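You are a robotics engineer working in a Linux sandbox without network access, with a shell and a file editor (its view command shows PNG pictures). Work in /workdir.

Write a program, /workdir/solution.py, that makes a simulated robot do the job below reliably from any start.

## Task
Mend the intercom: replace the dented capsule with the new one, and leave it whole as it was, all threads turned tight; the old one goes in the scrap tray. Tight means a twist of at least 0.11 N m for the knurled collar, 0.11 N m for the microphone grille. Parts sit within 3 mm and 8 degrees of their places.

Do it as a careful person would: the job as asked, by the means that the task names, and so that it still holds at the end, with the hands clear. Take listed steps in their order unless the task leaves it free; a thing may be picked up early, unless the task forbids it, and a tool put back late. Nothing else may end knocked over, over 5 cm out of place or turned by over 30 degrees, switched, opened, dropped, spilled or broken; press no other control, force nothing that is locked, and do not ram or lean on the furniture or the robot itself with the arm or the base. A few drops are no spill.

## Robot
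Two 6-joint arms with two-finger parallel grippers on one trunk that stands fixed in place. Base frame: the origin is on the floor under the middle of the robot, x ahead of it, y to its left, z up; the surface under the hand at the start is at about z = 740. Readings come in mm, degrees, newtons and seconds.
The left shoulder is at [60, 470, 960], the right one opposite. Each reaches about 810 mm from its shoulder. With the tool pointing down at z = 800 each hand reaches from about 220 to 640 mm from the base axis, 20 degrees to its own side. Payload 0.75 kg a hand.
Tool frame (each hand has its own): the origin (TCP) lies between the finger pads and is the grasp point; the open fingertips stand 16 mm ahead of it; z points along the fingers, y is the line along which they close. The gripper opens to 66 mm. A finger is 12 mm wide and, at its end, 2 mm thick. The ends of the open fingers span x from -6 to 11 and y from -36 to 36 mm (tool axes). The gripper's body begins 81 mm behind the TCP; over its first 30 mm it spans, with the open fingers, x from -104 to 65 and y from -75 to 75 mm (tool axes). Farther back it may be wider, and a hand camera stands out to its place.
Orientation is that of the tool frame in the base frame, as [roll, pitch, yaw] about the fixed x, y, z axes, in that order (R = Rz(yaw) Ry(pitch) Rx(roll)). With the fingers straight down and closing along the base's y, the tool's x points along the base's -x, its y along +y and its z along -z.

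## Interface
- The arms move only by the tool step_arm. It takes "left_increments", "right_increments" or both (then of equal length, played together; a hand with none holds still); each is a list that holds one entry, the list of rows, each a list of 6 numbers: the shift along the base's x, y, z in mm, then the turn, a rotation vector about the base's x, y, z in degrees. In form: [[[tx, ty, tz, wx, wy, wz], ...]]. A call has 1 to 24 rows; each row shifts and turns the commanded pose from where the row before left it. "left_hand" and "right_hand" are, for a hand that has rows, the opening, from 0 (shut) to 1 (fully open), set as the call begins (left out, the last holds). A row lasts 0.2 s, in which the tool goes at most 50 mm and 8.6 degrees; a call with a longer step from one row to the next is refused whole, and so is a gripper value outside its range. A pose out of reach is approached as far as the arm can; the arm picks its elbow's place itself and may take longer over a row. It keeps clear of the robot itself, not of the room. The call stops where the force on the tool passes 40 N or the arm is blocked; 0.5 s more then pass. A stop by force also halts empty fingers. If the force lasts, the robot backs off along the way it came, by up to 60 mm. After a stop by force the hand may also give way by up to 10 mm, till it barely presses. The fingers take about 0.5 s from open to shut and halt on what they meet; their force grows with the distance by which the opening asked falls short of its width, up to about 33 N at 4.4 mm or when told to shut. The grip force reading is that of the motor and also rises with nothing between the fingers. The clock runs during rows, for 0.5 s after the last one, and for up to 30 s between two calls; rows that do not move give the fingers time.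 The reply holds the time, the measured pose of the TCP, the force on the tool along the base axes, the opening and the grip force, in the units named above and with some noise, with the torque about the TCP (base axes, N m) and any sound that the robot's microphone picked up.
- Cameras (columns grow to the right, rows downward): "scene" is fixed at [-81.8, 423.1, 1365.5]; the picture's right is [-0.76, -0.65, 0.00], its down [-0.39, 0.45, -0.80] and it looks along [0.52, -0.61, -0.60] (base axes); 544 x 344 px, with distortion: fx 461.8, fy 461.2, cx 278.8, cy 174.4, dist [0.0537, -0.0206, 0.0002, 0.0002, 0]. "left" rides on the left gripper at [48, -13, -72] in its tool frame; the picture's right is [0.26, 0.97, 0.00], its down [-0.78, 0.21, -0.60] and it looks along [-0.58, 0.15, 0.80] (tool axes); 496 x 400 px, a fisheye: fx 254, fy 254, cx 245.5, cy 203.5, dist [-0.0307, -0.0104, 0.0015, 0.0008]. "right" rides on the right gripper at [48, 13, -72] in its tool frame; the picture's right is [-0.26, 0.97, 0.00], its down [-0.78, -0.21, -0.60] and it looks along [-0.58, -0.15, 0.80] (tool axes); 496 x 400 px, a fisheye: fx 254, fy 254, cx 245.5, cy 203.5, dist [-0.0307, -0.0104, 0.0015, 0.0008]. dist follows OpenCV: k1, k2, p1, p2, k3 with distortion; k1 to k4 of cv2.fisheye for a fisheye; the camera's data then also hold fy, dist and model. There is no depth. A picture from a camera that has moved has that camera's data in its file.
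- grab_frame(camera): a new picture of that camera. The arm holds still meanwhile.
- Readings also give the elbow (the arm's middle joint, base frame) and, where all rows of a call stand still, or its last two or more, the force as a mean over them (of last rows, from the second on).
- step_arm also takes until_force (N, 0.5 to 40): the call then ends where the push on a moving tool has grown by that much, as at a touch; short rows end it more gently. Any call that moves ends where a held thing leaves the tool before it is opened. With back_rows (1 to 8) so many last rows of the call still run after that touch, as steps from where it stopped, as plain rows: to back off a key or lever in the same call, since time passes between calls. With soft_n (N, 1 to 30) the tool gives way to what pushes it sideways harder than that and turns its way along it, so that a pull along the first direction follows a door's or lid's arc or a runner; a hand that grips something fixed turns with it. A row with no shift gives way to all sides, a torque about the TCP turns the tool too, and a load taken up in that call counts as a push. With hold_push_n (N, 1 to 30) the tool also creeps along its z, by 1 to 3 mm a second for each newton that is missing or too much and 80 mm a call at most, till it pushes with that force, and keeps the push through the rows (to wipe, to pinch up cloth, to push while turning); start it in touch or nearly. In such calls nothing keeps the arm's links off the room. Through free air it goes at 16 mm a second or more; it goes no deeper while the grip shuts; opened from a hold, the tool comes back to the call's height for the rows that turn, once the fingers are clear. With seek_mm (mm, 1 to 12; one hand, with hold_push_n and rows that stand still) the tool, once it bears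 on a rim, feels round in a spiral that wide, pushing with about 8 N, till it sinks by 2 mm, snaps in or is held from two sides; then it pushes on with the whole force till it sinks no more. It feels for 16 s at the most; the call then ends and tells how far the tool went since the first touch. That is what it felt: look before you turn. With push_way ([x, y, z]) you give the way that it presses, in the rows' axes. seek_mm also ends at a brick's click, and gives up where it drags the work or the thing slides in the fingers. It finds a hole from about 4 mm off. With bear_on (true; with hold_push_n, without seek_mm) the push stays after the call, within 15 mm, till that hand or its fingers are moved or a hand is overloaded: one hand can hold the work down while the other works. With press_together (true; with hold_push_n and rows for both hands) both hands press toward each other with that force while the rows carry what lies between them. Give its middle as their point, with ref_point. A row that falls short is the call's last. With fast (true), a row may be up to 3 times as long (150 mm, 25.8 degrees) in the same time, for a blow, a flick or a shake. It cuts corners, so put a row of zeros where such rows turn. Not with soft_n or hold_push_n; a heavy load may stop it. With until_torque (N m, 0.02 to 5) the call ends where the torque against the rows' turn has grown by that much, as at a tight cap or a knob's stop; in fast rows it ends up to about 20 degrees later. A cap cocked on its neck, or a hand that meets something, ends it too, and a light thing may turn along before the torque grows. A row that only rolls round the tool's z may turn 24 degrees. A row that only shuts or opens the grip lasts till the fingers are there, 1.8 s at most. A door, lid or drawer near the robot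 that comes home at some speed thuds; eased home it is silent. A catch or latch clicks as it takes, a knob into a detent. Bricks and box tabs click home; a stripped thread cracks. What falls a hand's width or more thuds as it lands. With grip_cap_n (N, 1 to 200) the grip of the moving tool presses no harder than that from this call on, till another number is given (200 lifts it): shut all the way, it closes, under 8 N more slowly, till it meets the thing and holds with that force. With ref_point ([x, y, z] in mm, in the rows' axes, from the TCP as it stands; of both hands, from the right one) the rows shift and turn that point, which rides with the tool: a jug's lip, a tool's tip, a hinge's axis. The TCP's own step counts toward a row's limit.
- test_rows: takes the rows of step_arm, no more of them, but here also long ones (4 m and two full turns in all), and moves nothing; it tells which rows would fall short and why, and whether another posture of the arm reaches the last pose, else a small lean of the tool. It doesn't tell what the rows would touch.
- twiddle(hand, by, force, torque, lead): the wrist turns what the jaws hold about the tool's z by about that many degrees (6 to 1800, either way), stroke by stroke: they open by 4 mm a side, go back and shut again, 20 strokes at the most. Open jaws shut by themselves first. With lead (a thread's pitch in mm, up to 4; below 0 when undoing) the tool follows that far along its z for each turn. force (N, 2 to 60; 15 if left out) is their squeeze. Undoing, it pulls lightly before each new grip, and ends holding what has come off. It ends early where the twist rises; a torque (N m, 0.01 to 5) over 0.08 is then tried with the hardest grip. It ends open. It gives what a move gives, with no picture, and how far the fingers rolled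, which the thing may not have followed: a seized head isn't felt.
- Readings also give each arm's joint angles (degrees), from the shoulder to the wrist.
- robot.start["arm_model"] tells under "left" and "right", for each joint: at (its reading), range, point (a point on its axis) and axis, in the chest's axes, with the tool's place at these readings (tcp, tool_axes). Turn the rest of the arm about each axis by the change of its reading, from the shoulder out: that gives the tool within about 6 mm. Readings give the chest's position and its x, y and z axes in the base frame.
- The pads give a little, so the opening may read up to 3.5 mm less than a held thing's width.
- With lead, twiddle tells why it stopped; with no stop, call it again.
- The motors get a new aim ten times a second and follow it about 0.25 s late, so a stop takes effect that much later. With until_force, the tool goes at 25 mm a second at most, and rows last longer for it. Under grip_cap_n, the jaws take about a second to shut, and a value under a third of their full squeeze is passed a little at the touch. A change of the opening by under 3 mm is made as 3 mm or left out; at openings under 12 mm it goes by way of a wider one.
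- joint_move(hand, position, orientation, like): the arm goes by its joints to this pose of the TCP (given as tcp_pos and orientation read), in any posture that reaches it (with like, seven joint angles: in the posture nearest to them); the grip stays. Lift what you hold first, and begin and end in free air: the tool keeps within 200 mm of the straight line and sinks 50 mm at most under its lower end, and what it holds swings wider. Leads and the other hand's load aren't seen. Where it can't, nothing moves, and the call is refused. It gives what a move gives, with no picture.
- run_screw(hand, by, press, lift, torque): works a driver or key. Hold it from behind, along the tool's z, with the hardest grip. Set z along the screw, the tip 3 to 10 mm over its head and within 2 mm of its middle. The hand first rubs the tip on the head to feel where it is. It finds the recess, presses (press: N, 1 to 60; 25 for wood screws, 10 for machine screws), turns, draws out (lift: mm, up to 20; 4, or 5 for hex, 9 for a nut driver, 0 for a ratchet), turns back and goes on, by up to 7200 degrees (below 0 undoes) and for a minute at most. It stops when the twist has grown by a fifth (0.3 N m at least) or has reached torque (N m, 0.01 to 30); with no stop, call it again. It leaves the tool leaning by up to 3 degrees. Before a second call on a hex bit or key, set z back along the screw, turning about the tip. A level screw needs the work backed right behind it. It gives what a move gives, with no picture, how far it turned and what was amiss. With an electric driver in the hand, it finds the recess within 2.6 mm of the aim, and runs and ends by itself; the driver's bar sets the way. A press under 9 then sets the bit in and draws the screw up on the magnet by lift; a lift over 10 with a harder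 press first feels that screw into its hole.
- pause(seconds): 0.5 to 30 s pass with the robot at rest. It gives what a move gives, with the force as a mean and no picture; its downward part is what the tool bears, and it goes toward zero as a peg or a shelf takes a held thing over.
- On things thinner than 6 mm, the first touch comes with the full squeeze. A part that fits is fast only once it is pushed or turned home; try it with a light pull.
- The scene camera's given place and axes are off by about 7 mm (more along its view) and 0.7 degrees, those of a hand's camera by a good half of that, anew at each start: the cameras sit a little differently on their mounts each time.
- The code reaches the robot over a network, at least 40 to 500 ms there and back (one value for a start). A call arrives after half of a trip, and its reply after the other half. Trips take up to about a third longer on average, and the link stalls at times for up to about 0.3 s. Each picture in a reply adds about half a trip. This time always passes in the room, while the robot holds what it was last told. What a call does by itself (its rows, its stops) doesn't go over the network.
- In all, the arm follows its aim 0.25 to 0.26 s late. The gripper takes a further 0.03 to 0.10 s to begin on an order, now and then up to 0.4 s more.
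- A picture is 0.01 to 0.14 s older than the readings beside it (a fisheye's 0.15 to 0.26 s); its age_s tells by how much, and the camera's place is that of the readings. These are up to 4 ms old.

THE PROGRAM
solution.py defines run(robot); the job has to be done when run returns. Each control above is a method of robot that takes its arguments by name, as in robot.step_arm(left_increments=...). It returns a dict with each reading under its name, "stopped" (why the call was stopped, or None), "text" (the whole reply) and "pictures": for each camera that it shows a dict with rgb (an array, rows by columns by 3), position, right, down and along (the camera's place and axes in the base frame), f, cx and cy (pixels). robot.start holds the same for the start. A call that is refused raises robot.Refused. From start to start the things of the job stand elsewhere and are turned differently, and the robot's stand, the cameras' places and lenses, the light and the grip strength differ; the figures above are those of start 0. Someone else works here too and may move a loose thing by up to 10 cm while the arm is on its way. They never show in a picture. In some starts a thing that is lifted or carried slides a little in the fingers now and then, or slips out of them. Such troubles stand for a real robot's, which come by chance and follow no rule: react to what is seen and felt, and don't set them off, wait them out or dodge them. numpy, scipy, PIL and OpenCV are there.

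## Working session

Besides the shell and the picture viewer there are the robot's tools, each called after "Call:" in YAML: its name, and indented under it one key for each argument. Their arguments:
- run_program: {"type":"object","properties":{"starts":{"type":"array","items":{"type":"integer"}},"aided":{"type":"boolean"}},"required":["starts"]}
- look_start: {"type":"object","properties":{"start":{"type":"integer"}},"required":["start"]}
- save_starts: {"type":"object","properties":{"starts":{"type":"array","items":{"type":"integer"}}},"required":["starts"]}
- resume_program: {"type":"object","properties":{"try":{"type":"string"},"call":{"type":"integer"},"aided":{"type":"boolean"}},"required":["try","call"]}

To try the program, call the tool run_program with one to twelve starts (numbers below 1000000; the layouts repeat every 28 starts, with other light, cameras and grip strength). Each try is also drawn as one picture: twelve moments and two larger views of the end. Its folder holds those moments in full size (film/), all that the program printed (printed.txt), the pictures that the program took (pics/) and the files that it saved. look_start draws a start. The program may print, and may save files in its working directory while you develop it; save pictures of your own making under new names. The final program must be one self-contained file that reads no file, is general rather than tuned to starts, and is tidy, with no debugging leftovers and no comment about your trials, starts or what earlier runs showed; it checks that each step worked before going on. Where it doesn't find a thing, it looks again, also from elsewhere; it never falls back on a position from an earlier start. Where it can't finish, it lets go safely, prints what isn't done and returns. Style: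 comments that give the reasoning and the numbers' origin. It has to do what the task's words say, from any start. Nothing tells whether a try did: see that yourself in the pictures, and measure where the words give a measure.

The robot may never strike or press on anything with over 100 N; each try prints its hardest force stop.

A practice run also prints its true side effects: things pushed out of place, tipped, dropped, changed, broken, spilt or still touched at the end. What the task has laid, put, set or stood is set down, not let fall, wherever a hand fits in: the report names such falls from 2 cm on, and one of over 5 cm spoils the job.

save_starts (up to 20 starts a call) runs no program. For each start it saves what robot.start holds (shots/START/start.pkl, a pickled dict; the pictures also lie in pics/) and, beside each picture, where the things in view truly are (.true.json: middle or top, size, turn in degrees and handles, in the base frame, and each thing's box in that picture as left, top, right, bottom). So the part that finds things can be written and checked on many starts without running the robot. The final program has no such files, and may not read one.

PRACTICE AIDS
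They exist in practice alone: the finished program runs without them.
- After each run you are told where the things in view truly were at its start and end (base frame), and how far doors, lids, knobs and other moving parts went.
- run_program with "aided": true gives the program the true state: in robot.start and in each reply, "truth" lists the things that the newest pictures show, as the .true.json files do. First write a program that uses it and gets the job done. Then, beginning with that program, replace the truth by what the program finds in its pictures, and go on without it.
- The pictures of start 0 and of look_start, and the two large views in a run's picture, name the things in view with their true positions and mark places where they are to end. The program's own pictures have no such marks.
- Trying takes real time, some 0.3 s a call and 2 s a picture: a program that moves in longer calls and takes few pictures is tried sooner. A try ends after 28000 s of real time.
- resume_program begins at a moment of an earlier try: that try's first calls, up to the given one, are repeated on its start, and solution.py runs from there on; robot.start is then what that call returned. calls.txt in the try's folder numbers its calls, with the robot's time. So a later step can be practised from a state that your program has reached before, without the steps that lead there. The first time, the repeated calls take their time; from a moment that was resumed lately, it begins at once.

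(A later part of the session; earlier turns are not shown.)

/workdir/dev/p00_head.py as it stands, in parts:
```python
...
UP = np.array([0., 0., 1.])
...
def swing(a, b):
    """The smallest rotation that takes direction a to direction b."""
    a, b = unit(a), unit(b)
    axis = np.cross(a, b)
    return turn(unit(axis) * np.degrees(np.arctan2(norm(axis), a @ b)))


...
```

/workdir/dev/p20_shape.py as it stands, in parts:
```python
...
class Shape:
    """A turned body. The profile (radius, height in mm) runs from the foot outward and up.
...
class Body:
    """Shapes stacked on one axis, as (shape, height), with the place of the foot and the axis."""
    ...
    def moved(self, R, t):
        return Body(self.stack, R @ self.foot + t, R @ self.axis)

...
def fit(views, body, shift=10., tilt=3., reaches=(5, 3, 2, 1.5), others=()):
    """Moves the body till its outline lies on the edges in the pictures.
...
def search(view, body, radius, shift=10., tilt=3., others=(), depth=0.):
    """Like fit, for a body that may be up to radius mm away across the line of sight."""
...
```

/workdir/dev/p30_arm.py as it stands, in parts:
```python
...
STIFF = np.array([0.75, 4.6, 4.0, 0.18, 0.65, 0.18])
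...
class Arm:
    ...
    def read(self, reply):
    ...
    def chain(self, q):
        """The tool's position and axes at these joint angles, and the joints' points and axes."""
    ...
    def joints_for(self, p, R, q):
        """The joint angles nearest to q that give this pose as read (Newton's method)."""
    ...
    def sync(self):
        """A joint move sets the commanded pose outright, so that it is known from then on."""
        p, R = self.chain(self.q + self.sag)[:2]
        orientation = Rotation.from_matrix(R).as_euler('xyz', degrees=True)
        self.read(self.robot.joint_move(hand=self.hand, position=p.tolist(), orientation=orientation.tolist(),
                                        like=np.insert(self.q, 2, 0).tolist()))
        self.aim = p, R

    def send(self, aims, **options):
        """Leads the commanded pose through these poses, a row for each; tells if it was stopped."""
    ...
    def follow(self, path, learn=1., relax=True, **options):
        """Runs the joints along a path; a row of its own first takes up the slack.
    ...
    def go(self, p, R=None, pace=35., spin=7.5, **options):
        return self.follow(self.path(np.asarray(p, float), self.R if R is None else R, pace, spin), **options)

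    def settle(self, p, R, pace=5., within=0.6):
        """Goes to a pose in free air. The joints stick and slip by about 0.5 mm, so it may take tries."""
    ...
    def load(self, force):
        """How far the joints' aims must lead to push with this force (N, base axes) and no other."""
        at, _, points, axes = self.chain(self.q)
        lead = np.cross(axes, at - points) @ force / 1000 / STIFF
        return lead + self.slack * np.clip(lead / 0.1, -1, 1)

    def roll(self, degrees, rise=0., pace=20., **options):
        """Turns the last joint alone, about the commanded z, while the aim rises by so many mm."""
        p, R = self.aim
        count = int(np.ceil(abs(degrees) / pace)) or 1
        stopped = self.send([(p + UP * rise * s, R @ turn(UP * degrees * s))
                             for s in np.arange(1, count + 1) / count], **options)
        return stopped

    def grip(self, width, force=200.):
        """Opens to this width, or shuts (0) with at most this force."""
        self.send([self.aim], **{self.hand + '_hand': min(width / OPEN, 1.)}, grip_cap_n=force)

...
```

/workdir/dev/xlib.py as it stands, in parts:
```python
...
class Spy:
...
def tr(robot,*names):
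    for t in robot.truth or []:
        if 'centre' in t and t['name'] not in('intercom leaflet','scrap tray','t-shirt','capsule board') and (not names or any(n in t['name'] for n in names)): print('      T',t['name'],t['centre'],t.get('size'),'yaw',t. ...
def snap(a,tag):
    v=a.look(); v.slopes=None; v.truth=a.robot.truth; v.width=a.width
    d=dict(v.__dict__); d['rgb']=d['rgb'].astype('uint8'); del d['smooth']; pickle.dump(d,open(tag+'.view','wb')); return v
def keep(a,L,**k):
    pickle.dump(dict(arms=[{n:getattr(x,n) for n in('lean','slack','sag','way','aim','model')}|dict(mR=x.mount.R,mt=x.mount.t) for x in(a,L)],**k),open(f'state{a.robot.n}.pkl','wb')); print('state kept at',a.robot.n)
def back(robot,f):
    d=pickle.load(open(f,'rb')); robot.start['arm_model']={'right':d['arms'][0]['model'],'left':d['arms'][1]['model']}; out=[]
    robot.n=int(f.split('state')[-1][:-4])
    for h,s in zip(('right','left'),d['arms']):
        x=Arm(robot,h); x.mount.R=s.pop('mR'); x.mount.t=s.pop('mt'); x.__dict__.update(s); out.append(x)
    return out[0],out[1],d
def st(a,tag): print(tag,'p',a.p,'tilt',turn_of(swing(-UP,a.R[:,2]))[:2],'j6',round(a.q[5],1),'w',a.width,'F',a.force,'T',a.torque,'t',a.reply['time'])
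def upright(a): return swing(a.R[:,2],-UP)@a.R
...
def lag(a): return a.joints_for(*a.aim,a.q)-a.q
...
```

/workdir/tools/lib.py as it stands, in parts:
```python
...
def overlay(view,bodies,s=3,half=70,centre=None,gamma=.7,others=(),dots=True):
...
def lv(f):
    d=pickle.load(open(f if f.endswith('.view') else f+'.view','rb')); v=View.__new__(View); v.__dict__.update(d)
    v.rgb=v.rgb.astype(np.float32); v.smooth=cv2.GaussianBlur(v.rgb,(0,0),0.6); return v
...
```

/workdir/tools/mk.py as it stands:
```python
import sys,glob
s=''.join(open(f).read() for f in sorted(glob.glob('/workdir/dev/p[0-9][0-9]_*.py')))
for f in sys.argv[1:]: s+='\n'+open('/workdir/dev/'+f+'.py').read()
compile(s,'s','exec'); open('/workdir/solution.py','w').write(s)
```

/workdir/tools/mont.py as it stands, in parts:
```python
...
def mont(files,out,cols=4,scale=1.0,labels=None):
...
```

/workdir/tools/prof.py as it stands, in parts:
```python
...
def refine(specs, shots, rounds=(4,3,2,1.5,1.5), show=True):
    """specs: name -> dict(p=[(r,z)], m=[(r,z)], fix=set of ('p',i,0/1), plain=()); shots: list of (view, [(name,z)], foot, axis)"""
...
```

View /workdir/pics/m1.png

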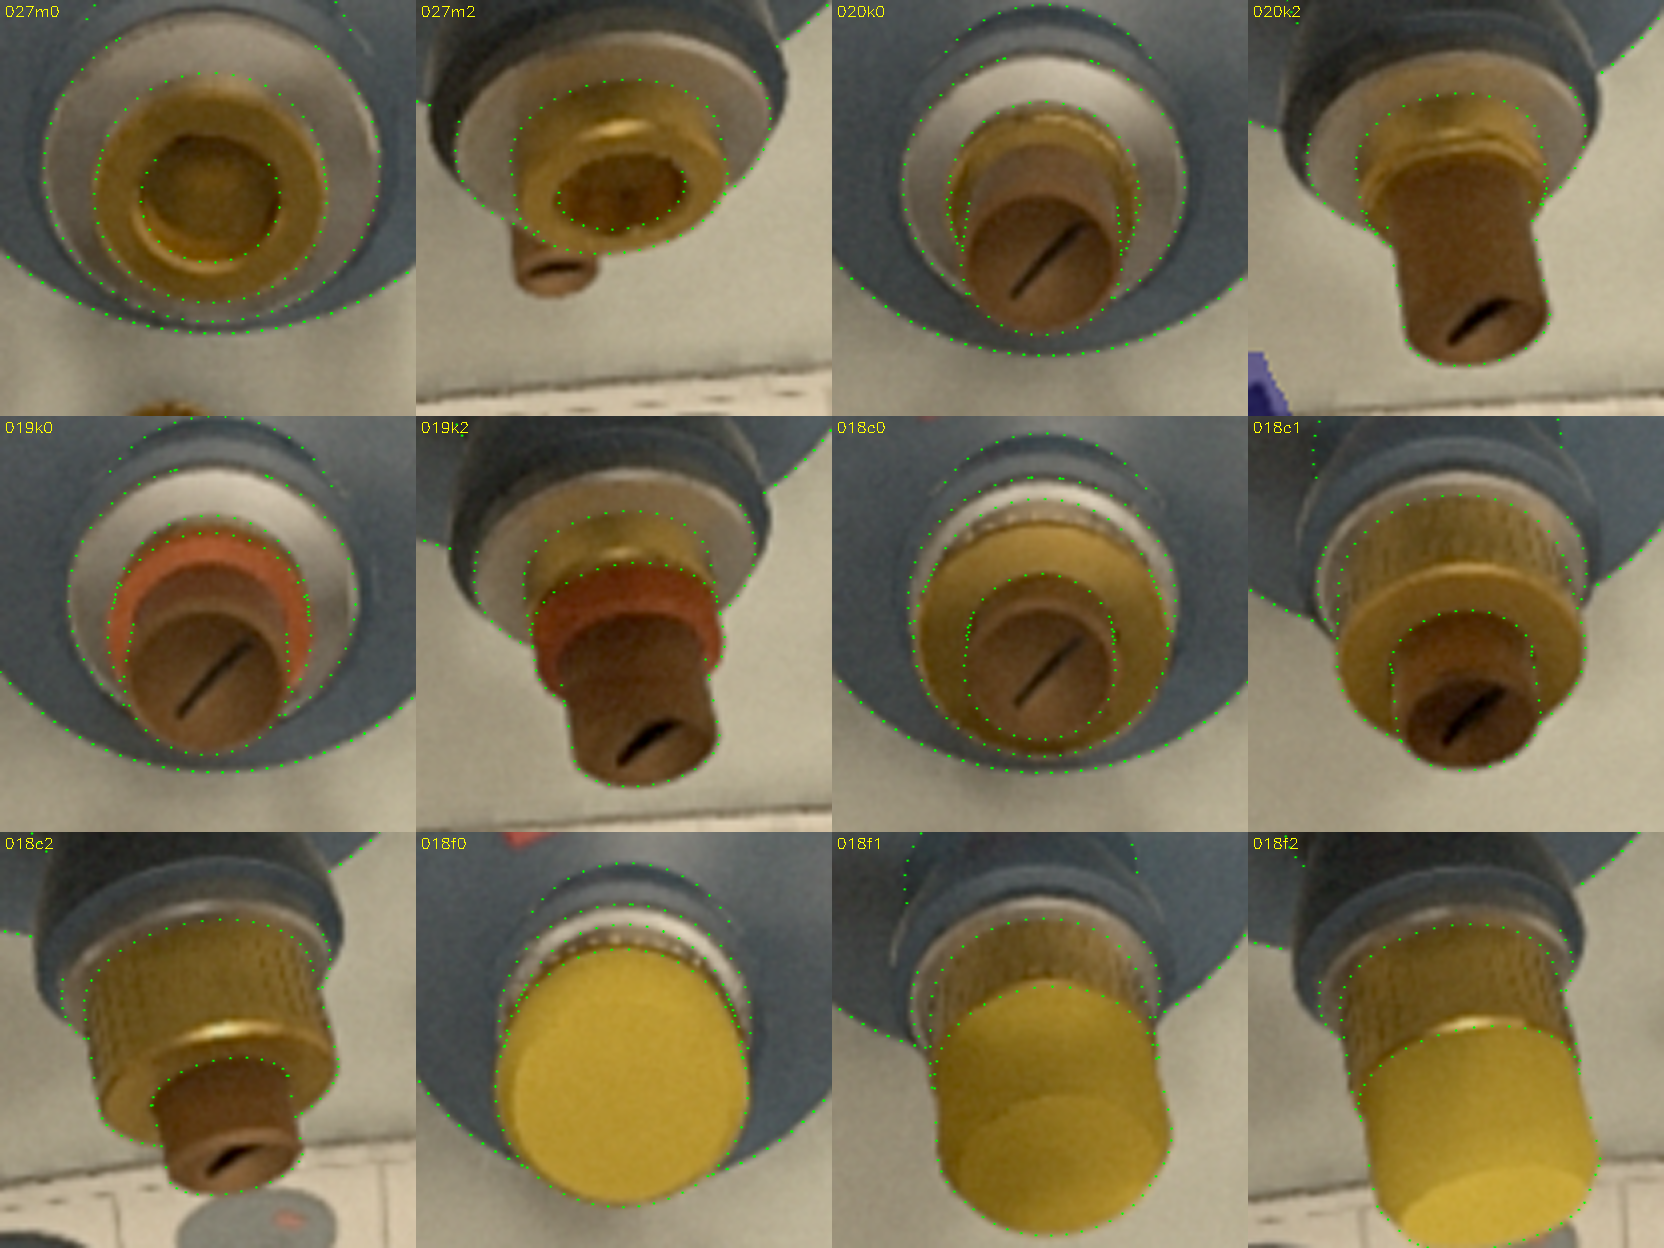

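```bash
cd /workdir; cat > tools/t9.py <<'E'
from prof import *
specs={'new':dict(p=[(0,0),(7.7,0),(7.7,7),(13.1,7),(13.1,8.4),(10.1,8.6),(10.1,29),(9,31),(0,31)],m=[(7.3,31),(10.1,18),(10.1,22)],fix={('p',0,1),('p',1,1),('p',2,0),('p',2,1),('p',8,1),('p',5,1),('p',3,0),('p',3,1),('m',0,1),('p',7,1)},plain={})}
S={n:Shape(s['p'],s['m'],s.get('plain',())) for n,s in specs.items()}
shots=[];tags=[]
for run in ('027','020'):
  for k in range(4):
    v=lv(f'runs/{run}_start0/n{k}')
    b=search(v,Body(S['new'],[438,-288,747]),14,depth=12); b=fit(v,b,reaches=(4,3,2)); print(b.foot,b.axis*57.3,b.support)
    if b.support>.35: shots.append((v,[('new',0)],b.foot,b.axis)); tags.append(f'{run}n{k}')
S,B=refine(specs,shots,(3,3,3,2,2,2,1.5,1.5,1.5))
for b in B: print(b.foot,b.axis*57.3)
mont([overlay(shots[i][0],B[i],4,50) for i in range(min(8,len(B)))],'pics/m1.png',4,labels=tags)
E
rm pics/m1.png; python3 tools/t9.py
```

```text
[ 438.26 -285.98  745.54] [-1.09 -1.43 57.27] 0.6586826347305389
[ 438.9  -291.08  745.12] [ 0.03 -0.08 57.3 ] 0.6467065868263473
[ 441.14 -295.73  745.37] [ 0.37  0.6  57.3 ] 0.5966850828729282
[ 441.72 -298.54  747.89] [-1.41  1.62 57.26] 0.6368715083798883
[ 437.85 -285.54  746.03] [-0.92 -0.72 57.29] 0.7597402597402597
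[ 439.29 -290.4   744.67] [ 0.1  -0.33 57.3 ] 0.6510067114093959
[ 440.88 -294.7   746.41] [-5.98  2.12 56.95] 0.6363636363636364
[ 443.55 -299.13  748.23] [-0.67  1.23 57.28] 0.564935064935065
new [(0.0, 0.0), (8.2, -0.0), (7.7, 7.0), (13.1, 7.0), (12.8, 8.0), (10.2, 8.6), (10.2, 28.9), (7.5, 31.0), (0.0, 31.0)] [(7.2, 31.0), (10.3, 19.4), (9.9, 24.0)]
{'new-3': (95, 0.11, 0.38), 'new-2': (178, 0.21, 0.31), 'new-1': (252, 0.19, 0.23), 'new2': (63, 0.39, 0.36), 'new3': (4, 0.92, 0.05), 'new6': (236, 0.25, 0.3), 'new7': (12, 0.09, 0.26), 'new8': (44, 0.08, 0.29), 'new11': (136, 0.27, 0.2), 'new12': (140, 0.35, 0.16), 'new13': (16, 0.5, 0.24), 'new14': (37, 0.13, 0.34)}
support [0.75 0.81 0.85 0.78 0.8  0.86 0.83 0.77]
[ 438.1  -285.92  747.01] [-1.73 -0.94 57.27]
[ 438.48 -290.95  746.27] [-1.07  0.43 57.29]
[ 439.88 -295.29  747.02] [-0.62  1.18 57.28]
[ 442.05 -298.74  748.26] [-0.9   1.52 57.27]
[ 437.87 -285.46  746.55] [-1.32 -0.73 57.28]
[ 438.84 -290.27  746.24] [-1.76  0.62 57.27]
[ 442.15 -295.13  746.22] [-2.62  1.1  57.23]
[ 442.74 -298.82  749.07] [-1.1   1.46 57.27]
```

View /workdir/pics/m1.png

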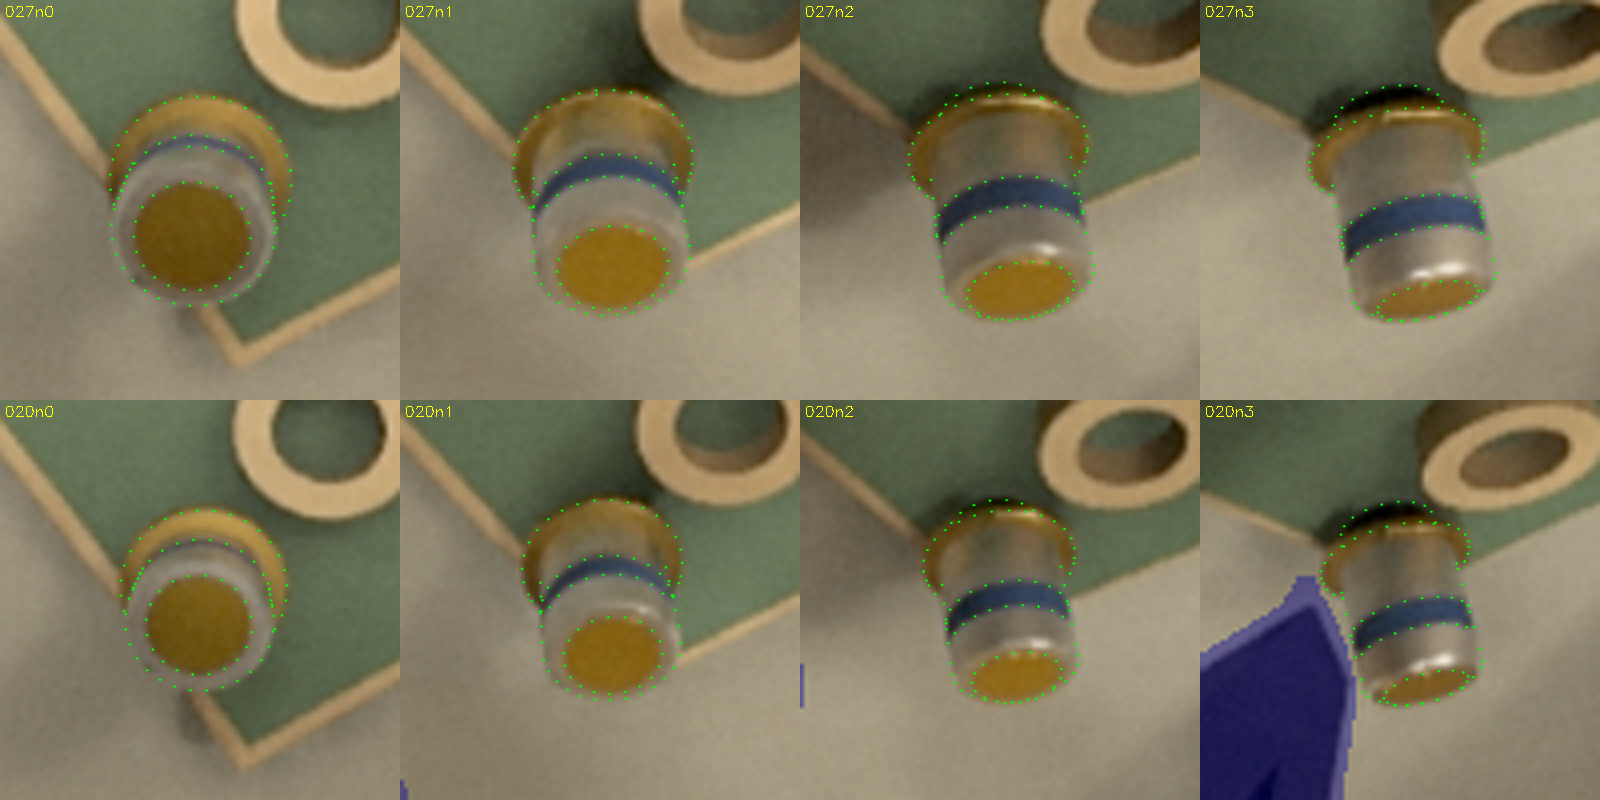

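```bash
cd /workdir; cat > dev/p25_parts.py <<'E'
# ---------------------------------------------------------------- the parts

# Profiles measured in hand-camera pictures from many sides (radius, height in mm).
STAND = Shape([(0, 0), (55.7, 0.6), (56, 9.1), (24.7, 15.7), (18.8, 21.7), (24.6, 54.3), (24.6, 62), (0, 62)],
              [(23.9, 19.6), (56, 9.1)], plain=range(7, 13))
BOSS = Shape([(0, 0), (20.5, 0), (21.1, 4.6), (19, 6), (0, 6)], plain=(2, 5, 6))
SOCKET = Shape([(0, 0), (14, 0), (13.7, 7.1), (8.2, 7.1), (8.2, 1), (0, 1)], [(8.2, 7.15)], plain=(2, 6))
OLD = Shape([(0, 0), (7.7, 0), (7.7, 7), (13.1, 7), (13, 8.1), (10.2, 8.6), (9.8, 30.2), (0, 30.2)], [(9.2, 30.3)])
NEW = Shape([(0, 0), (7.9, 0), (7.9, 7), (13.1, 7), (12.8, 8), (10.2, 8.6), (10.2, 28.9), (7.5, 31), (0, 31)],
            [(7.2, 31), (10.3, 19.4), (10.2, 23.9)])
RING = Shape([(10.4, 0), (13.5, 0), (13.4, 5.5), (10.4, 5.7), (10.4, 0)])
COLLAR = Shape([(14, 0), (17.9, 0), (17.8, 18.3), (10.4, 19.4), (10.4, 16), (14, 16), (14, 0)], plain=(0, 10))
FILTER = Shape([(0, 0), (17.2, 0), (16.9, 16.2), (14, 21.1), (0, 21.6)])
GRILLE = Shape([(0, 0), (25.1, 0), (25.1, 47.3), (22.5, 54.5), (0, 57)], [(22.3, 54.7), (25.1, 0)], plain=(2, 7))
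BARE = [(STAND, 0), (BOSS, 62), (SOCKET, 68)]
SEAT = {OLD: 69, NEW: 69, RING: 78, COLLAR: 68, FILTER: 88, GRILLE: 62}     # mm over the stand's foot

E
cat >> dev/xlib.py <<'E'
def kz(a):
    at,_,P,A=a.chain(a.q); J=np.cross(A,at-P)[:,2]/1000
    return 1/np.sum(np.radians(J**2/STIFF))/1000
def lower(a,p,R,force=7,step=1.5,verbose=True):
    k=kz(a); z=a.p[2]; base=None
    while z>p[2]:
        z=max(z-step,p[2])
        q=a.joints_for(np.r_[p[:2],z],a.lean.T@R,a.q)
        a.follow(np.linspace(a.q if base is None else base,q,3),learn=0,relax=False); base=q
        lead=a.p[2]-z
        if verbose: print('   low z',round(z,1),'miss',a.p-np.r_[p[:2],z],'F',a.force,'N',round(lead*k,1),'lag',lag(a)-a.sag)
        if lead*k>force: break
    return a.p[2]-p[2]
def inhand(a,v,shape,guess):
    R,p=v.tool; b=Body(shape,p+R@guess,-R[:,2]); b=search(v,b,3,shift=2,tilt=4); b=fit(v,b,shift=2,tilt=4)
    h=b.moved(R.T,-R.T@p); print('  inhand',h.foot,h.axis*57.3,round(b.support,2),b.seen); return h
def seemic(a,tag,foot,stack,held=None,rad=3):
    v=snap(a,tag); oth=[held.moved(*v.tool)] if held else []
    b=search(v,Body(stack,foot),rad,others=oth); b=fit(v,b,others=oth); print('  mic',b.at(76),b.axis*57.3,round(b.support,2),b.seen); return v,b
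E
cat > dev/x9.py <<'E'
def run(robot):
    robot=Spy(robot); a,L,d=back(robot,'/workdir/runs/027_start0/state361.pkl'); foot=d['foot']
    a.sync(); c=np.array([438,-286,747.]); a.go(c+UP*70,upright(a)); R=upright(a)
    v=snap(a,'a0'); b=search(v,Body(NEW,c),5,depth=4,tilt=.5); print(b.foot,b.support)
    a.grip(40); a.settle(b.at(50)-2*R[:,0],R); v=snap(a,'a1'); b=fit(v,b,tilt=.5); print(b.foot,b.support)
    a.settle(b.at(26)-2*R[:,0],R); v=snap(a,'a2'); b=fit(v,b,tilt=.5); print(b.foot,b.support)
    a.grip(0,10); a.grip(0); st(a,'shut'); a.go(a.p+UP*110); v=snap(a,'a3'); held=inhand(a,v,NEW,np.array([2,0,26.])); tr(robot,'new')
    a.go(foot+UP*130,R); 
    for h in (76+12,76+3):
        R=swing(a.R@held.axis,UP)@a.R
        print('tries',a.settle(foot+UP*h-R@held.foot,R)); v,b=seemic(a,f'b{h}',foot,BARE,held); held=inhand(a,v,NEW,held.foot); foot=b.at(76)-UP*76; tr(robot,'new','inter')
    keep(a,L,foot=foot,held=held.foot,axis=held.axis)
    R=swing(a.R@held.axis,UP)@a.R; a.settle(foot+UP*79-R@held.foot,R,within=.4); st(a,'hover'); snap(a,'c0'); tr(robot,'new','inter')
    print(lower(a,foot+UP*64-R@held.foot,R)); snap(a,'c1'); tr(robot,'new','inter')
    q0=a.q
    for f in (5,10,14,18,21,24,27):
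        s=a.send([a.chain(q0+a.sag+a.load(-UP*f))[:2]]*5); st(a,f'f{f}'); t=a.reply['text']; snap(a,'c2'); tr(robot,'new','inter')
        if s or 'heard' in t: break
    a.send([a.chain(a.q+a.sag)[:2]]*2); a.grip(40); a.go(a.p+UP*40); snap(a,'c3'); tr(robot,'new','inter'); keep(a,L,foot=foot)
E
python3 tools/mk.py xlib x9
```

```text
(no output)
```

Call:
resume_program:
  try: "027_start0"
  call: 361
  aided: true

```text
start 0: the program ran to its end; ended at 647 s after 53 calls; force stops 0; side effects: none; picture: runs/028_start0/film.png
truly, at the start (base frame, mm): intercom microphone middle [346.0, -49.0, 778.0], turned -62.0 degrees; new capsule middle [436.0, -285.0, 763.0], turned -135.0 degrees; microphone grille middle [346.0, -49.0, 831.0], turned -62.0 degrees; scrap tray top [438.0, 122.0, 744.0], turned -115.0 degrees; capsule board middle [421.0, -257.0, 748.0], turned -81.0 degrees; scrap tray middle [438.0, 122.0, 751.0], turned -115.0 degrees; intercom leaflet middle [638.0, -56.0, 873.0], turned -92.0 degrees
truly, at the end (base frame, mm): intercom microphone middle [346.0, -49.0, 778.0], turned -61.0 degrees; shock ring middle [422.0, -129.0, 743.0], turned -119.0 degrees; pop filter middle [235.0, -107.0, 751.0], turned -116.0 degrees; new capsule middle [346.0, -49.0, 825.0], turned -140.0 degrees; knurled collar middle [364.0, -146.0, 750.0], turned 159.0 degrees; microphone grille middle [300.0, -189.0, 768.0], turned -118.0 degrees; dented capsule middle [434.0, -51.0, 755.0], turned -110.0 degrees; scrap tray top [438.0, 122.0, 744.0], turned -115.0 degrees; scrap tray middle [438.0, 122.0, 751.0], turned -115.0 degrees; capsule board middle [421.0, -256.0, 748.0], turned -81.0 degrees; intercom leaflet middle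 [638.0, -56.0, 873.0], turned -92.0 degrees
0.07  0.5 ] F [-0.2  0.2  2.1] N 0.4 lag [ 0.01  0.9   0.29  0.03 -0.12 -0.  ]
   low z 836.7 miss [ 0.28  0.03 -0.7 ] F [1.8 1.3 2.5] N -0.5 lag [ 0.01  0.78  0.28  0.03  0.02 -0.  ]
   low z 835.2 miss [ 0.68  0.13 -0.2 ] F [1.4 1.5 3.1] N -0.2 lag [ 0.03  0.82  0.31  0.08  0.03 -0.01]
   low z 833.7 miss [0.68 0.23 0.  ] F [1.  2.1 3.5] N 0.0 lag [ 0.02  0.82  0.35  0.08 -0.01 -0.02]
   low z 832.2 miss [0.88 0.43 1.3 ] F [ 0.8 -0.9  6.9] N 1.0 lag [ 0.01  0.93  0.41  0.13 -0.09 -0.05]
   low z 830.7 miss [1.08 0.63 2.7 ] F [ 1.8  2.  10.6] N 2.1 lag [ 0.03  1.09  0.4   0.09 -0.11 -0.01]
   low z 829.2 miss [1.18 0.63 4.1 ] F [ 0.8  1.1 11.7] N 3.1 lag [ 0.04  1.2   0.49  0.09 -0.31 -0.  ]
   low z 828.7 miss [1.18 0.63 4.63] F [ 1.   0.  12.1] N 3.5 lag [ 0.04  1.25  0.52  0.09 -0.38  0.  ]
4.6319628527048735
      T intercom microphone [346.0, -49.0, 778.0] [112.0, 112.0, 76.0] yaw -61.0 tilt 0 [740.0, 816.0]
      T new capsule [346.0, -49.0, 826.0] [26.0, 26.0, 31.0] yaw -139.0 tilt 2 [810.0, 842.0]
f5 p [350.4 -50.7 833. ] tilt [-0.69 -1.8 ] j6 30.0 w 18.2 F [ 2.45  2.72 13.49] T [-0.17  0.25  0.01] t 637.0
      T intercom microphone [346.0, -49.0, 778.0] [112.0, 112.0, 76.0] yaw -61.0 tilt 0 [740.0, 816.0]
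      T new capsule [346.0, -49.0, 825.0] [26.0, 26.0, 31.0] yaw -139.0 tilt 2 [809.0, 842.0]
f10 p [350.4 -50.8 832.9] tilt [-0.69 -1.8 ] j6 30.0 w 18.2 F [ 2.55  2.49 17.26] T [-0.24  0.09  0.04] t 638.8
      T intercom microphone [346.0, -49.0, 778.0] [112.0, 112.0, 76.0] yaw -61.0 tilt 0 [740.0, 816.0]
      T new capsule [346.0, -49.0, 825.0] [26.0, 26.0, 31.0] yaw -139.0 tilt 2 [809.0, 842.0]
f14 p [350.4 -50.9 832.8] tilt [-0.56 -1.63] j6 29.9 w 18.2 F [ 0.97 -0.27 19.54] T [-0.04 -0.06  0.05] t 640.6
      T intercom microphone [346.0, -49.0, 778.0] [112.0, 112.0, 76.0] yaw -61.0 tilt 0 [740.0, 816.0]
      T new capsule [346.0, -49.0, 825.0] [26.0, 26.0, 31.0] yaw -140.0 tilt 2 [809.0, 841.0]
   >> 409 step_arm heard: snap
f18 p [350.3 -51.3 832. ] tilt [-0.64 -1.45] j6 29.9 w 18.2 F [-0.22 -1.69 22.98] T [0.11 0.22 0.05] t 642.5
      T intercom microphone [346.0, -49.0, 778.0] [112.0, 112.0, 76.0] yaw -61.0 tilt 0 [740.0, 816.0]
      T new capsule [346.0, -49.0, 825.0] [26.0, 26.0, 31.0] yaw -140.0 tilt 0 [809.0, 840.0]
      T intercom microphone [346.0, -49.0, 778.0] [112.0, 112.0, 76.0] yaw -61.0 tilt 0 [740.0, 816.0]
      T new capsule [346.0, -49.0, 825.0] [26.0, 26.0, 31.0] yaw -140.0 tilt 0 [809.0, 840.0]
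state kept at 414
```

```bash
cd /workdir; cat > tools/pr.sh <<'E'
cut -c1-${2:-190} /workdir/runs/$1*/printed.txt | sed 's/intercom microphone/mic/; s/\[112.0, 112.0, 76.0\]//; s/\[26.0, 26.0, 31.0\]//; s/\.0\([],]\)/\1/g'
E
chmod +x tools/pr.sh; tools/pr.sh 028 | head -70
```

```text
[ 437.55 -285.97  747.9 ] 0.8224852071005917
[ 437.79 -286.52  747.83] 0.7743589743589744
[ 438.04 -286.98  747.06] 0.7943548387096774
shut p [ 439.8 -285.7  773.2] tilt [ 0.13 -0.07] j6 -0.9 w 18.2 F [3.42 1.58 0.  ] T [-0.03  0.14 -0.02] t 600.1
  inhand [ 2.46 -0.31 26.26] [ -0.13  -0.29 -57.3 ] 0.86 131
      T new capsule [437, -286, 874]  yaw -139.0 tilt 1 [858, 890]
tries 2
  mic [346.77 -52.29 814.57] [-0.24  0.02 57.3 ] 0.91 409
  inhand [ 2.72  0.12 26.29] [ -0.65  -1.38 -57.28] 0.7 132
      T mic [346, -49, 778]  yaw -61.0 tilt 0 [740, 816]
      T new capsule [345, -49, 845]  yaw -140.0 tilt 1 [829, 861]
tries 2
  mic [347.12 -52.63 814.25] [-0.13  0.12 57.3 ] 0.93 397
  inhand [ 2.72  0.23 26.38] [ -0.76  -1.62 -57.27] 0.71 133
      T mic [346, -49, 778]  yaw -61.0 tilt 0 [740, 816]
      T new capsule [345, -49, 836]  yaw -139.0 tilt 2 [820, 852]
state kept at 384
hover p [349.5 -51.3 844.2] tilt [-1.09 -1.44] j6 29.8 w 18.2 F [ 1.89  2.52 -0.51] T [-0.13  0.12 -0.03] t 623.4
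      T mic [346, -49, 778]  yaw -61.0 tilt 0 [740, 816]
      T new capsule [346, -49, 837]  yaw -139.0 tilt 2 [821, 853]
   low z 842.7 miss [0.58 0.63 0.9 ] F [0.5 0.8 1.6] N 0.7 lag [-0.01  0.96  0.27 -0.08  0.12  0.01]
   low z 841.2 miss [-0.02 -0.07 -0.5 ] F [-0.1 -1.3  2.2] N -0.4 lag [-0.01  0.84  0.2   0.03  0.03 -0.02]
   low z 839.7 miss [-0.02 -0.27 -0.1 ] F [-1.5 -1.   2.2] N -0.1 lag [ 0.02  0.85  0.27 -0.03 -0.13  0.03]
   low z 838.2 miss [ 0.18 -0.07  0.5 ] F [-0.2  0.2  2.1] N 0.4 lag [ 0.01  0.9   0.29  0.03 -0.12 -0.  ]
   low z 836.7 miss [ 0.28  0.03 -0.7 ] F [1.8 1.3 2.5] N -0.5 lag [ 0.01  0.78  0.28  0.03  0.02 -0.  ]
   low z 835.2 miss [ 0.68  0.13 -0.2 ] F [1.4 1.5 3.1] N -0.2 lag [ 0.03  0.82  0.31  0.08  0.03 -0.01]
   low z 833.7 miss [0.68 0.23 0.  ] F [1.  2.1 3.5] N 0.0 lag [ 0.02  0.82  0.35  0.08 -0.01 -0.02]
   low z 832.2 miss [0.88 0.43 1.3 ] F [ 0.8 -0.9  6.9] N 1.0 lag [ 0.01  0.93  0.41  0.13 -0.09 -0.05]
   low z 830.7 miss [1.08 0.63 2.7 ] F [ 1.8  2.  10.6] N 2.1 lag [ 0.03  1.09  0.4   0.09 -0.11 -0.01]
   low z 829.2 miss [1.18 0.63 4.1 ] F [ 0.8  1.1 11.7] N 3.1 lag [ 0.04  1.2   0.49  0.09 -0.31 -0.  ]
   low z 828.7 miss [1.18 0.63 4.63] F [ 1.   0.  12.1] N 3.5 lag [ 0.04  1.25  0.52  0.09 -0.38  0.  ]
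4.6319628527048735
      T mic [346, -49, 778]  yaw -61.0 tilt 0 [740, 816]
      T new capsule [346, -49, 826]  yaw -139.0 tilt 2 [810, 842]
f5 p [350.4 -50.7 833. ] tilt [-0.69 -1.8 ] j6 30.0 w 18.2 F [ 2.45  2.72 13.49] T [-0.17  0.25  0.01] t 637.0
      T mic [346, -49, 778]  yaw -61.0 tilt 0 [740, 816]
      T new capsule [346, -49, 825]  yaw -139.0 tilt 2 [809, 842]
f10 p [350.4 -50.8 832.9] tilt [-0.69 -1.8 ] j6 30.0 w 18.2 F [ 2.55  2.49 17.26] T [-0.24  0.09  0.04] t 638.8
      T mic [346, -49, 778]  yaw -61.0 tilt 0 [740, 816]
      T new capsule [346, -49, 825]  yaw -139.0 tilt 2 [809, 842]
f14 p [350.4 -50.9 832.8] tilt [-0.56 -1.63] j6 29.9 w 18.2 F [ 0.97 -0.27 19.54] T [-0.04 -0.06  0.05] t 640.6
      T mic [346, -49, 778]  yaw -61.0 tilt 0 [740, 816]
      T new capsule [346, -49, 825]  yaw -140.0 tilt 2 [809, 841]
   >> 409 step_arm heard: snap
f18 p [350.3 -51.3 832. ] tilt [-0.64 -1.45] j6 29.9 w 18.2 F [-0.22 -1.69 22.98] T [0.11 0.22 0.05] t 642.5
      T mic [346, -49, 778]  yaw -61.0 tilt 0 [740, 816]
      T new capsule [346, -49, 825]  yaw -140.0 tilt 0 [809, 840]
      T mic [346, -49, 778]  yaw -61.0 tilt 0 [740, 816]
      T new capsule [346, -49, 825]  yaw -140.0 tilt 0 [809, 840]
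state kept at 414
```

```bash
cd /workdir
python3 - <<'E'
s=open('dev/xlib.py').read()
s=s.replace('''J=np.cross(A,at-P)[:,2]/1000
    return 1/np.sum(np.radians(J**2/STIFF))/1000''','''J=np.cross(A,at-P)/1000
    return np.linalg.inv(np.radians(J.T@(J/STIFF[:,None])))[2,2]/1000''')
s=s.replace("shift=2,tilt=4); b=fit(v,b,shift=2,tilt=4)","shift=2,tilt=tilt); b=fit(v,b,shift=2,tilt=tilt)").replace("def inhand(a,v,shape,guess)","def inhand(a,v,shape,guess,tilt=.3)")
s+='''
def pick(a,shape,c,h,x,w,force,tag,j6=None):
    c=np.array(c,float); a.go(np.r_[a.p[:2],880]); a.go(np.r_[c[:2],880],upright(a))
    if j6 is not None: a.roll(j6-a.q[5])
    a.grip(w); R=upright(a); a.go(c+UP*(h+45),R)
    v=snap(a,tag+'0'); b=search(v,Body(shape,c),8,depth=4,tilt=.5); print(b.foot,b.support)
    a.settle(b.at(h+12)-x*R[:,0],R); v=snap(a,tag+'1'); b=fit(v,b,tilt=.5); print(b.foot,b.support)
    a.settle(b.at(h)-x*R[:,0],R); v=snap(a,tag+'2'); b=fit(v,b,tilt=.5); print(b.foot,b.support)
    a.grip(0,min(force,6)); a.grip(0,force); st(a,'shut'); a.go(a.p+UP*40); v=snap(a,tag+'3'); return inhand(a,v,shape,np.array([x,0,h]))
def hover(a,held,foot,stack,top,tag,j6=None):
    a.go(np.r_[a.p[:2],foot[2]+top+held.foot[2]+25]); a.go(np.r_[foot[:2],a.p[2]],upright(a))
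    if j6 is not None: a.roll(j6-a.q[5])
    R=upright(a)
    for h in (top+12,top+3):
        print('tries',a.settle(foot+UP*h-R@held.foot,R)); v,b=seemic(a,f'{tag}{h}',foot,stack,held); foot=b.at(top)-UP*top
    a.settle(foot+UP*(top+3)-R@held.foot,R,within=.4); st(a,'hover'); return foot,R
'''
open('dev/xlib.py','w').write(s)
E
cat > dev/x9.py <<'E'
def run(robot):
    robot=Spy(robot); a,L,d=back(robot,'/workdir/runs/028_start0/state414.pkl'); foot=d['foot']; a.sync(); print(kz(a))
    held=pick(a,RING,[425,-132,739],17.5,3.5,44,4,'a'); tr(robot,'ring')
    foot,R=hover(a,held,foot,BARE+[(NEW,69)],100,'b'); keep(a,L,foot=foot,held=held.foot); snap(a,'c0'); tr(robot,'ring','inter')
    print(lower(a,foot+UP*75-R@held.foot,R,step=2)); snap(a,'c1'); tr(robot,'ring','inter')
    a.grip(40); a.go(a.p+UP*40); snap(a,'c3'); tr(robot,'ring','inter'); keep(a,L,foot=foot)
    held=pick(a,COLLAR,[366,-149,739],20,0,55,200,'d'); tr(robot,'collar')
    foot,R=hover(a,held,foot,BARE+[(NEW,69),(RING,78)],100,'e',-160); keep(a,L,foot=foot,held=held.foot); snap(a,'f0'); tr(robot,'collar','inter')
    print(lower(a,foot+UP*65-R@held.foot,R,step=2)); snap(a,'f1'); tr(robot,'collar','inter'); keep(a,L,foot=foot,held=held.foot)
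E
python3 tools/mk.py xlib x9
```

```text
(no output)
```

Call:
resume_program:
  try: "028_start0"
  call: 414
  aided: true

```text
start 0: the program ran to its end; ended at 763 s after 92 calls; force stops 0; side effects: wj collar is still touched; picture: runs/029_start0/film.png
truly, at the start (base frame, mm): intercom microphone middle [346.0, -49.0, 778.0], turned -62.0 degrees; new capsule middle [436.0, -285.0, 763.0], turned -135.0 degrees; microphone grille middle [346.0, -49.0, 831.0], turned -62.0 degrees; scrap tray top [438.0, 122.0, 744.0], turned -115.0 degrees; capsule board middle [421.0, -257.0, 748.0], turned -81.0 degrees; scrap tray middle [438.0, 122.0, 751.0], turned -115.0 degrees; intercom leaflet middle [638.0, -56.0, 873.0], turned -92.0 degrees
truly, at the end (base frame, mm): intercom microphone middle [346.0, -49.0, 778.0], turned -62.0 degrees; shock ring middle [473.0, -206.0, 743.0], turned -30.0 degrees; pop filter middle [235.0, -107.0, 751.0], turned -116.0 degrees; new capsule middle [346.0, -49.0, 825.0], turned -140.0 degrees; knurled collar middle [346.0, -49.0, 820.0], turned -14.0 degrees; microphone grille middle [300.0, -189.0, 768.0], turned -118.0 degrees; dented capsule middle [434.0, -51.0, 755.0], turned -110.0 degrees; scrap tray top [438.0, 122.0, 744.0], turned -115.0 degrees; scrap tray middle [438.0, 122.0, 751.0], turned -115.0 degrees; capsule board middle [421.0, -256.0, 748.0], turned -81.0 degrees; intercom leaflet middle [638.0, -56.0, 873.0], turned -92.0 degrees
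-1.6 -1.6 -0.7] T [ 0.09 -0.11  0.04] t 742.9
state kept at 485
      T intercom microphone [346.0, -49.0, 778.0] [112.0, 112.0, 76.0] yaw -61.0 tilt 0 [740.0, 816.0]
      T knurled collar [346.0, -50.0, 852.0] [35.0, 35.0, 19.0] yaw -14.0 tilt 0 [843.0, 862.0]
   low z 859.5 miss [-1.2  -0.61 -2.3 ] F [-2.9 -2.7  0.9] N -2.1 lag [-0.04  0.49  0.47  0.09 -0.53 -0.2 ]
   low z 857.5 miss [-1.1  -0.51 -0.5 ] F [-1.8 -1.   1.4] N -0.4 lag [-0.05  0.59  0.64  0.09 -0.81 -0.21]
   low z 855.5 miss [-1.1  -0.21  0.1 ] F [ 0.6 -0.9  1.9] N 0.1 lag [-0.04  0.68  0.61  0.03 -0.73 -0.18]
   low z 853.5 miss [-0.4   0.39 -0.5 ] F [ 0.1 -0.4  1.8] N -0.4 lag [-0.02  0.46  0.89  0.03 -0.79 -0.16]
   low z 851.5 miss [-0.8  -0.21 -0.4 ] F [0.6 1.3 2.5] N -0.4 lag [-0.02  0.61  0.64  0.03 -0.69 -0.15]
   low z 849.5 miss [-0.4   0.19 -0.3 ] F [1.4 1.7 1.8] N -0.3 lag [-0.02  0.57  0.73  0.07 -0.65 -0.17]
   low z 847.5 miss [-0.4   0.09  0.7 ] F [1.  1.5 1.3] N 0.6 lag [-0.01  0.67  0.76  0.07 -0.78 -0.16]
   low z 845.5 miss [-0.1   0.69  0.6 ] F [1.2 1.2 1.8] N 0.5 lag [-0.02  0.53  0.99  0.07 -0.87 -0.18]
   low z 843.5 miss [-0.6  -0.21  0.4 ] F [0.9 1.6 1.1] N 0.4 lag [-0.01  0.72  0.61  0.07 -0.68 -0.16]
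   low z 841.5 miss [-0.5  -0.31  1.1 ] F [-0.3 -0.2  2.1] N 1.0 lag [ 0.    0.78  0.64  0.07 -0.77 -0.15]
   low z 839.5 miss [-0.5   0.19  0.5 ] F [-0.9  1.2  2.2] N 0.4 lag [-0.03  0.65  0.75  0.07 -0.76 -0.18]
   low z 837.5 miss [-0.    0.19 -0.1 ] F [1.8 1.4 1.8] N -0.1 lag [ 0.02  0.55  0.82  0.07 -0.72 -0.13]
   low z 835.5 miss [-0.   -0.01 -0.7 ] F [2.1 3.6 2.2] N -0.6 lag [ 0.05  0.62  0.57  0.01 -0.41 -0.06]
   low z 833.5 miss [-0.2   0.19  0.6 ] F [ 0.1 -0.5  2.6] N 0.5 lag [ 0.02  0.72  0.66  0.01 -0.6  -0.1 ]
   low z 831.5 miss [0.1  0.39 0.5 ] F [ 0.4 -0.3  2.2] N 0.4 lag [ 0.04  0.65  0.77  0.01 -0.64 -0.09]
   low z 829.5 miss [ 0.2   0.29 -0.3 ] F [0.4 0.5 3.1] N -0.3 lag [ 0.05  0.58  0.72  0.   -0.52 -0.17]
   low z 827.5 miss [0.4  0.29 1.6 ] F [1.6 3.2 9.9] N 1.4 lag [ 0.07  0.73  0.85  0.01 -0.8  -0.15]
   low z 825.5 miss [0.4  0.39 3.6 ] F [ 1.   1.1 12.8] N 3.2 lag [ 0.06  0.89  0.97  0.01 -1.08 -0.07]
   low z 823.9 miss [0.5  0.39 5.09] F [ 0.9  0.  14.7] N 4.6 lag [ 0.06  1.07  0.94  0.05 -1.15 -0.09]
5.092201015467481
      T intercom microphone [346.0, -49.0, 778.0] [112.0, 112.0, 76.0] yaw -62.0 tilt 0 [740.0, 816.0]
      T knurled collar [346.0, -49.0, 820.0] [35.0, 35.0, 19.0] yaw -14.0 tilt 0 [810.0, 829.0]
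state kept at 506
```

```bash
cd /workdir; tools/pr.sh 029 | head -90
```

```text
0.8746292127081771
[ 423.27 -132.17  738.6 ] 0.9736842105263158
[ 423.58 -132.48  739.15] 0.9865771812080537
[ 423.26 -133.04  739.17] 0.9751552795031055
shut p [ 428.  -131.2  757.5] tilt [ 0.05 -0.11] j6 16.2 w 15.6 F [-0.87 -0.27  0.44] T [ 0.09 -0.07 -0.04] t 666.7
  inhand [ 5.17  2.07 17.75] [  0.01   0.   -57.3 ] 0.24 95
      T shock ring [422, -130, 783] [26, 26, 6] yaw -123.0 tilt 0 [780, 786]
tries 1
  mic [347.31 -52.26 814.62] [ 0.34 -0.07 57.3 ] 0.84 548
tries 3
  mic [348.38 -52.29 814.54] [ 0.89  0.02 57.29] 0.8 505
hover p [354.5 -52.2 859.7] tilt [-0.18 -0.11] j6 28.3 w 15.6 F [ 0.4  0.5 -0.8] T [-0.06  0.05  0.02] t 684.6
state kept at 441
      T mic [346, -49, 778]  yaw -61.0 tilt 0 [740, 816]
      T shock ring [349, -51, 847] [26, 26, 6] yaw -124.0 tilt 0 [844, 850]
   low z 857.7 miss [ 0.09  0.3  -0.8 ] F [-1.6 -2.1  0.8] N -0.7 lag [ 0.02  0.73  0.35  0.17 -0.04 -0.01]
   low z 855.7 miss [0.19 0.5  0.8 ] F [0.3 1.6 2.7] N 0.7 lag [-0.02  0.8   0.54  0.17 -0.3  -0.03]
   low z 853.7 miss [0.19 0.5  2.1 ] F [0.  0.5 8.3] N 1.9 lag [-0.01  0.99  0.46  0.13 -0.28  0.1 ]
   low z 851.7 miss [0.39 1.   3.2 ] F [1.3 1.  8. ] N 2.8 lag [-0.02  1.13  0.43  0.14 -0.17  0.08]
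   low z 849.7 miss [0.69 1.2  4.5 ] F [ 0.1 -0.1  9.9] N 4.0 lag [-0.03  1.22  0.53  0.19 -0.27  0.06]
   low z 847.7 miss [0.79 1.2  6.5 ] F [ 1.4  0.9 13.6] N 5.7 lag [ 0.01  1.4   0.61  0.1  -0.48  0.13]
   low z 845.7 miss [0.79 1.2  8.4 ] F [-0.3  0.5 15.6] N 7.4 lag [-0.    1.61  0.62  0.15 -0.61  0.09]
22.80569617021945
      T mic [346, -49, 778]  yaw -61.0 tilt 0 [740, 816]
      T shock ring [349, -50, 843] [26, 26, 6] yaw -124.0 tilt 0 [840, 846]
      T mic [346, -49, 778]  yaw -61.0 tilt 0 [740, 816]
      T shock ring [473, -206, 743] [26, 26, 6] yaw -30.0 tilt 180 [740, 746]
state kept at 453
[ 364.75 -149.77  739.98] 0.8041958041958042
[ 364.96 -150.31  739.73] 0.7947368421052632
[ 365.44 -150.37  739.76] 0.7677725118483413
shut p [ 365.9 -150.9  760.1] tilt [-0.04  0.07] j6 19.1 w 35.2 F [0.37 0.33 0.08] T [ 0.02  0.01 -0.02] t 718.2
  inhand [-0.13 -0.16 20.5 ] [  0.26   0.1  -57.3 ] 0.87 164
      T knurled collar [365, -148, 790] [35, 35, 19] yaw 158.0 tilt 0 [780, 800]
tries 2
  mic [346.2  -52.69 814.56] [ 0.03 -0.48 57.3 ] 0.83 401
tries 1
  mic [346.37 -53.1  814.41] [ 0.1  -0.52 57.3 ] 0.84 424
hover p [346.8 -53.4 861.5] tilt [-0.04 -0.05] j6 -159.2 w 35.2 F [-1.6 -1.6 -0.7] T [ 0.09 -0.11  0.04] t 742.9
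state kept at 485
      T mic [346, -49, 778]  yaw -61.0 tilt 0 [740, 816]
      T knurled collar [346, -50, 852] [35, 35, 19] yaw -14.0 tilt 0 [843, 862]
   low z 859.5 miss [-1.2  -0.61 -2.3 ] F [-2.9 -2.7  0.9] N -2.1 lag [-0.04  0.49  0.47  0.09 -0.53 -0.2 ]
   low z 857.5 miss [-1.1  -0.51 -0.5 ] F [-1.8 -1.   1.4] N -0.4 lag [-0.05  0.59  0.64  0.09 -0.81 -0.21]
   low z 855.5 miss [-1.1  -0.21  0.1 ] F [ 0.6 -0.9  1.9] N 0.1 lag [-0.04  0.68  0.61  0.03 -0.73 -0.18]
   low z 853.5 miss [-0.4   0.39 -0.5 ] F [ 0.1 -0.4  1.8] N -0.4 lag [-0.02  0.46  0.89  0.03 -0.79 -0.16]
   low z 851.5 miss [-0.8  -0.21 -0.4 ] F [0.6 1.3 2.5] N -0.4 lag [-0.02  0.61  0.64  0.03 -0.69 -0.15]
   low z 849.5 miss [-0.4   0.19 -0.3 ] F [1.4 1.7 1.8] N -0.3 lag [-0.02  0.57  0.73  0.07 -0.65 -0.17]
   low z 847.5 miss [-0.4   0.09  0.7 ] F [1.  1.5 1.3] N 0.6 lag [-0.01  0.67  0.76  0.07 -0.78 -0.16]
   low z 845.5 miss [-0.1   0.69  0.6 ] F [1.2 1.2 1.8] N 0.5 lag [-0.02  0.53  0.99  0.07 -0.87 -0.18]
   low z 843.5 miss [-0.6  -0.21  0.4 ] F [0.9 1.6 1.1] N 0.4 lag [-0.01  0.72  0.61  0.07 -0.68 -0.16]
   low z 841.5 miss [-0.5  -0.31  1.1 ] F [-0.3 -0.2  2.1] N 1.0 lag [ 0.    0.78  0.64  0.07 -0.77 -0.15]
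   low z 839.5 miss [-0.5   0.19  0.5 ] F [-0.9  1.2  2.2] N 0.4 lag [-0.03  0.65  0.75  0.07 -0.76 -0.18]
   low z 837.5 miss [-0.    0.19 -0.1 ] F [1.8 1.4 1.8] N -0.1 lag [ 0.02  0.55  0.82  0.07 -0.72 -0.13]
   low z 835.5 miss [-0.   -0.01 -0.7 ] F [2.1 3.6 2.2] N -0.6 lag [ 0.05  0.62  0.57  0.01 -0.41 -0.06]
   low z 833.5 miss [-0.2   0.19  0.6 ] F [ 0.1 -0.5  2.6] N 0.5 lag [ 0.02  0.72  0.66  0.01 -0.6  -0.1 ]
   low z 831.5 miss [0.1  0.39 0.5 ] F [ 0.4 -0.3  2.2] N 0.4 lag [ 0.04  0.65  0.77  0.01 -0.64 -0.09]
   low z 829.5 miss [ 0.2   0.29 -0.3 ] F [0.4 0.5 3.1] N -0.3 lag [ 0.05  0.58  0.72  0.   -0.52 -0.17]
   low z 827.5 miss [0.4  0.29 1.6 ] F [1.6 3.2 9.9] N 1.4 lag [ 0.07  0.73  0.85  0.01 -0.8  -0.15]
   low z 825.5 miss [0.4  0.39 3.6 ] F [ 1.   1.1 12.8] N 3.2 lag [ 0.06  0.89  0.97  0.01 -1.08 -0.07]
   low z 823.9 miss [0.5  0.39 5.09] F [ 0.9  0.  14.7] N 4.6 lag [ 0.06  1.07  0.94  0.05 -1.15 -0.09]
5.092201015467481
      T mic [346, -49, 778]  yaw -62.0 tilt 0 [740, 816]
      T knurled collar [346, -49, 820] [35, 35, 19] yaw -14.0 tilt 0 [810, 829]
state kept at 506
```

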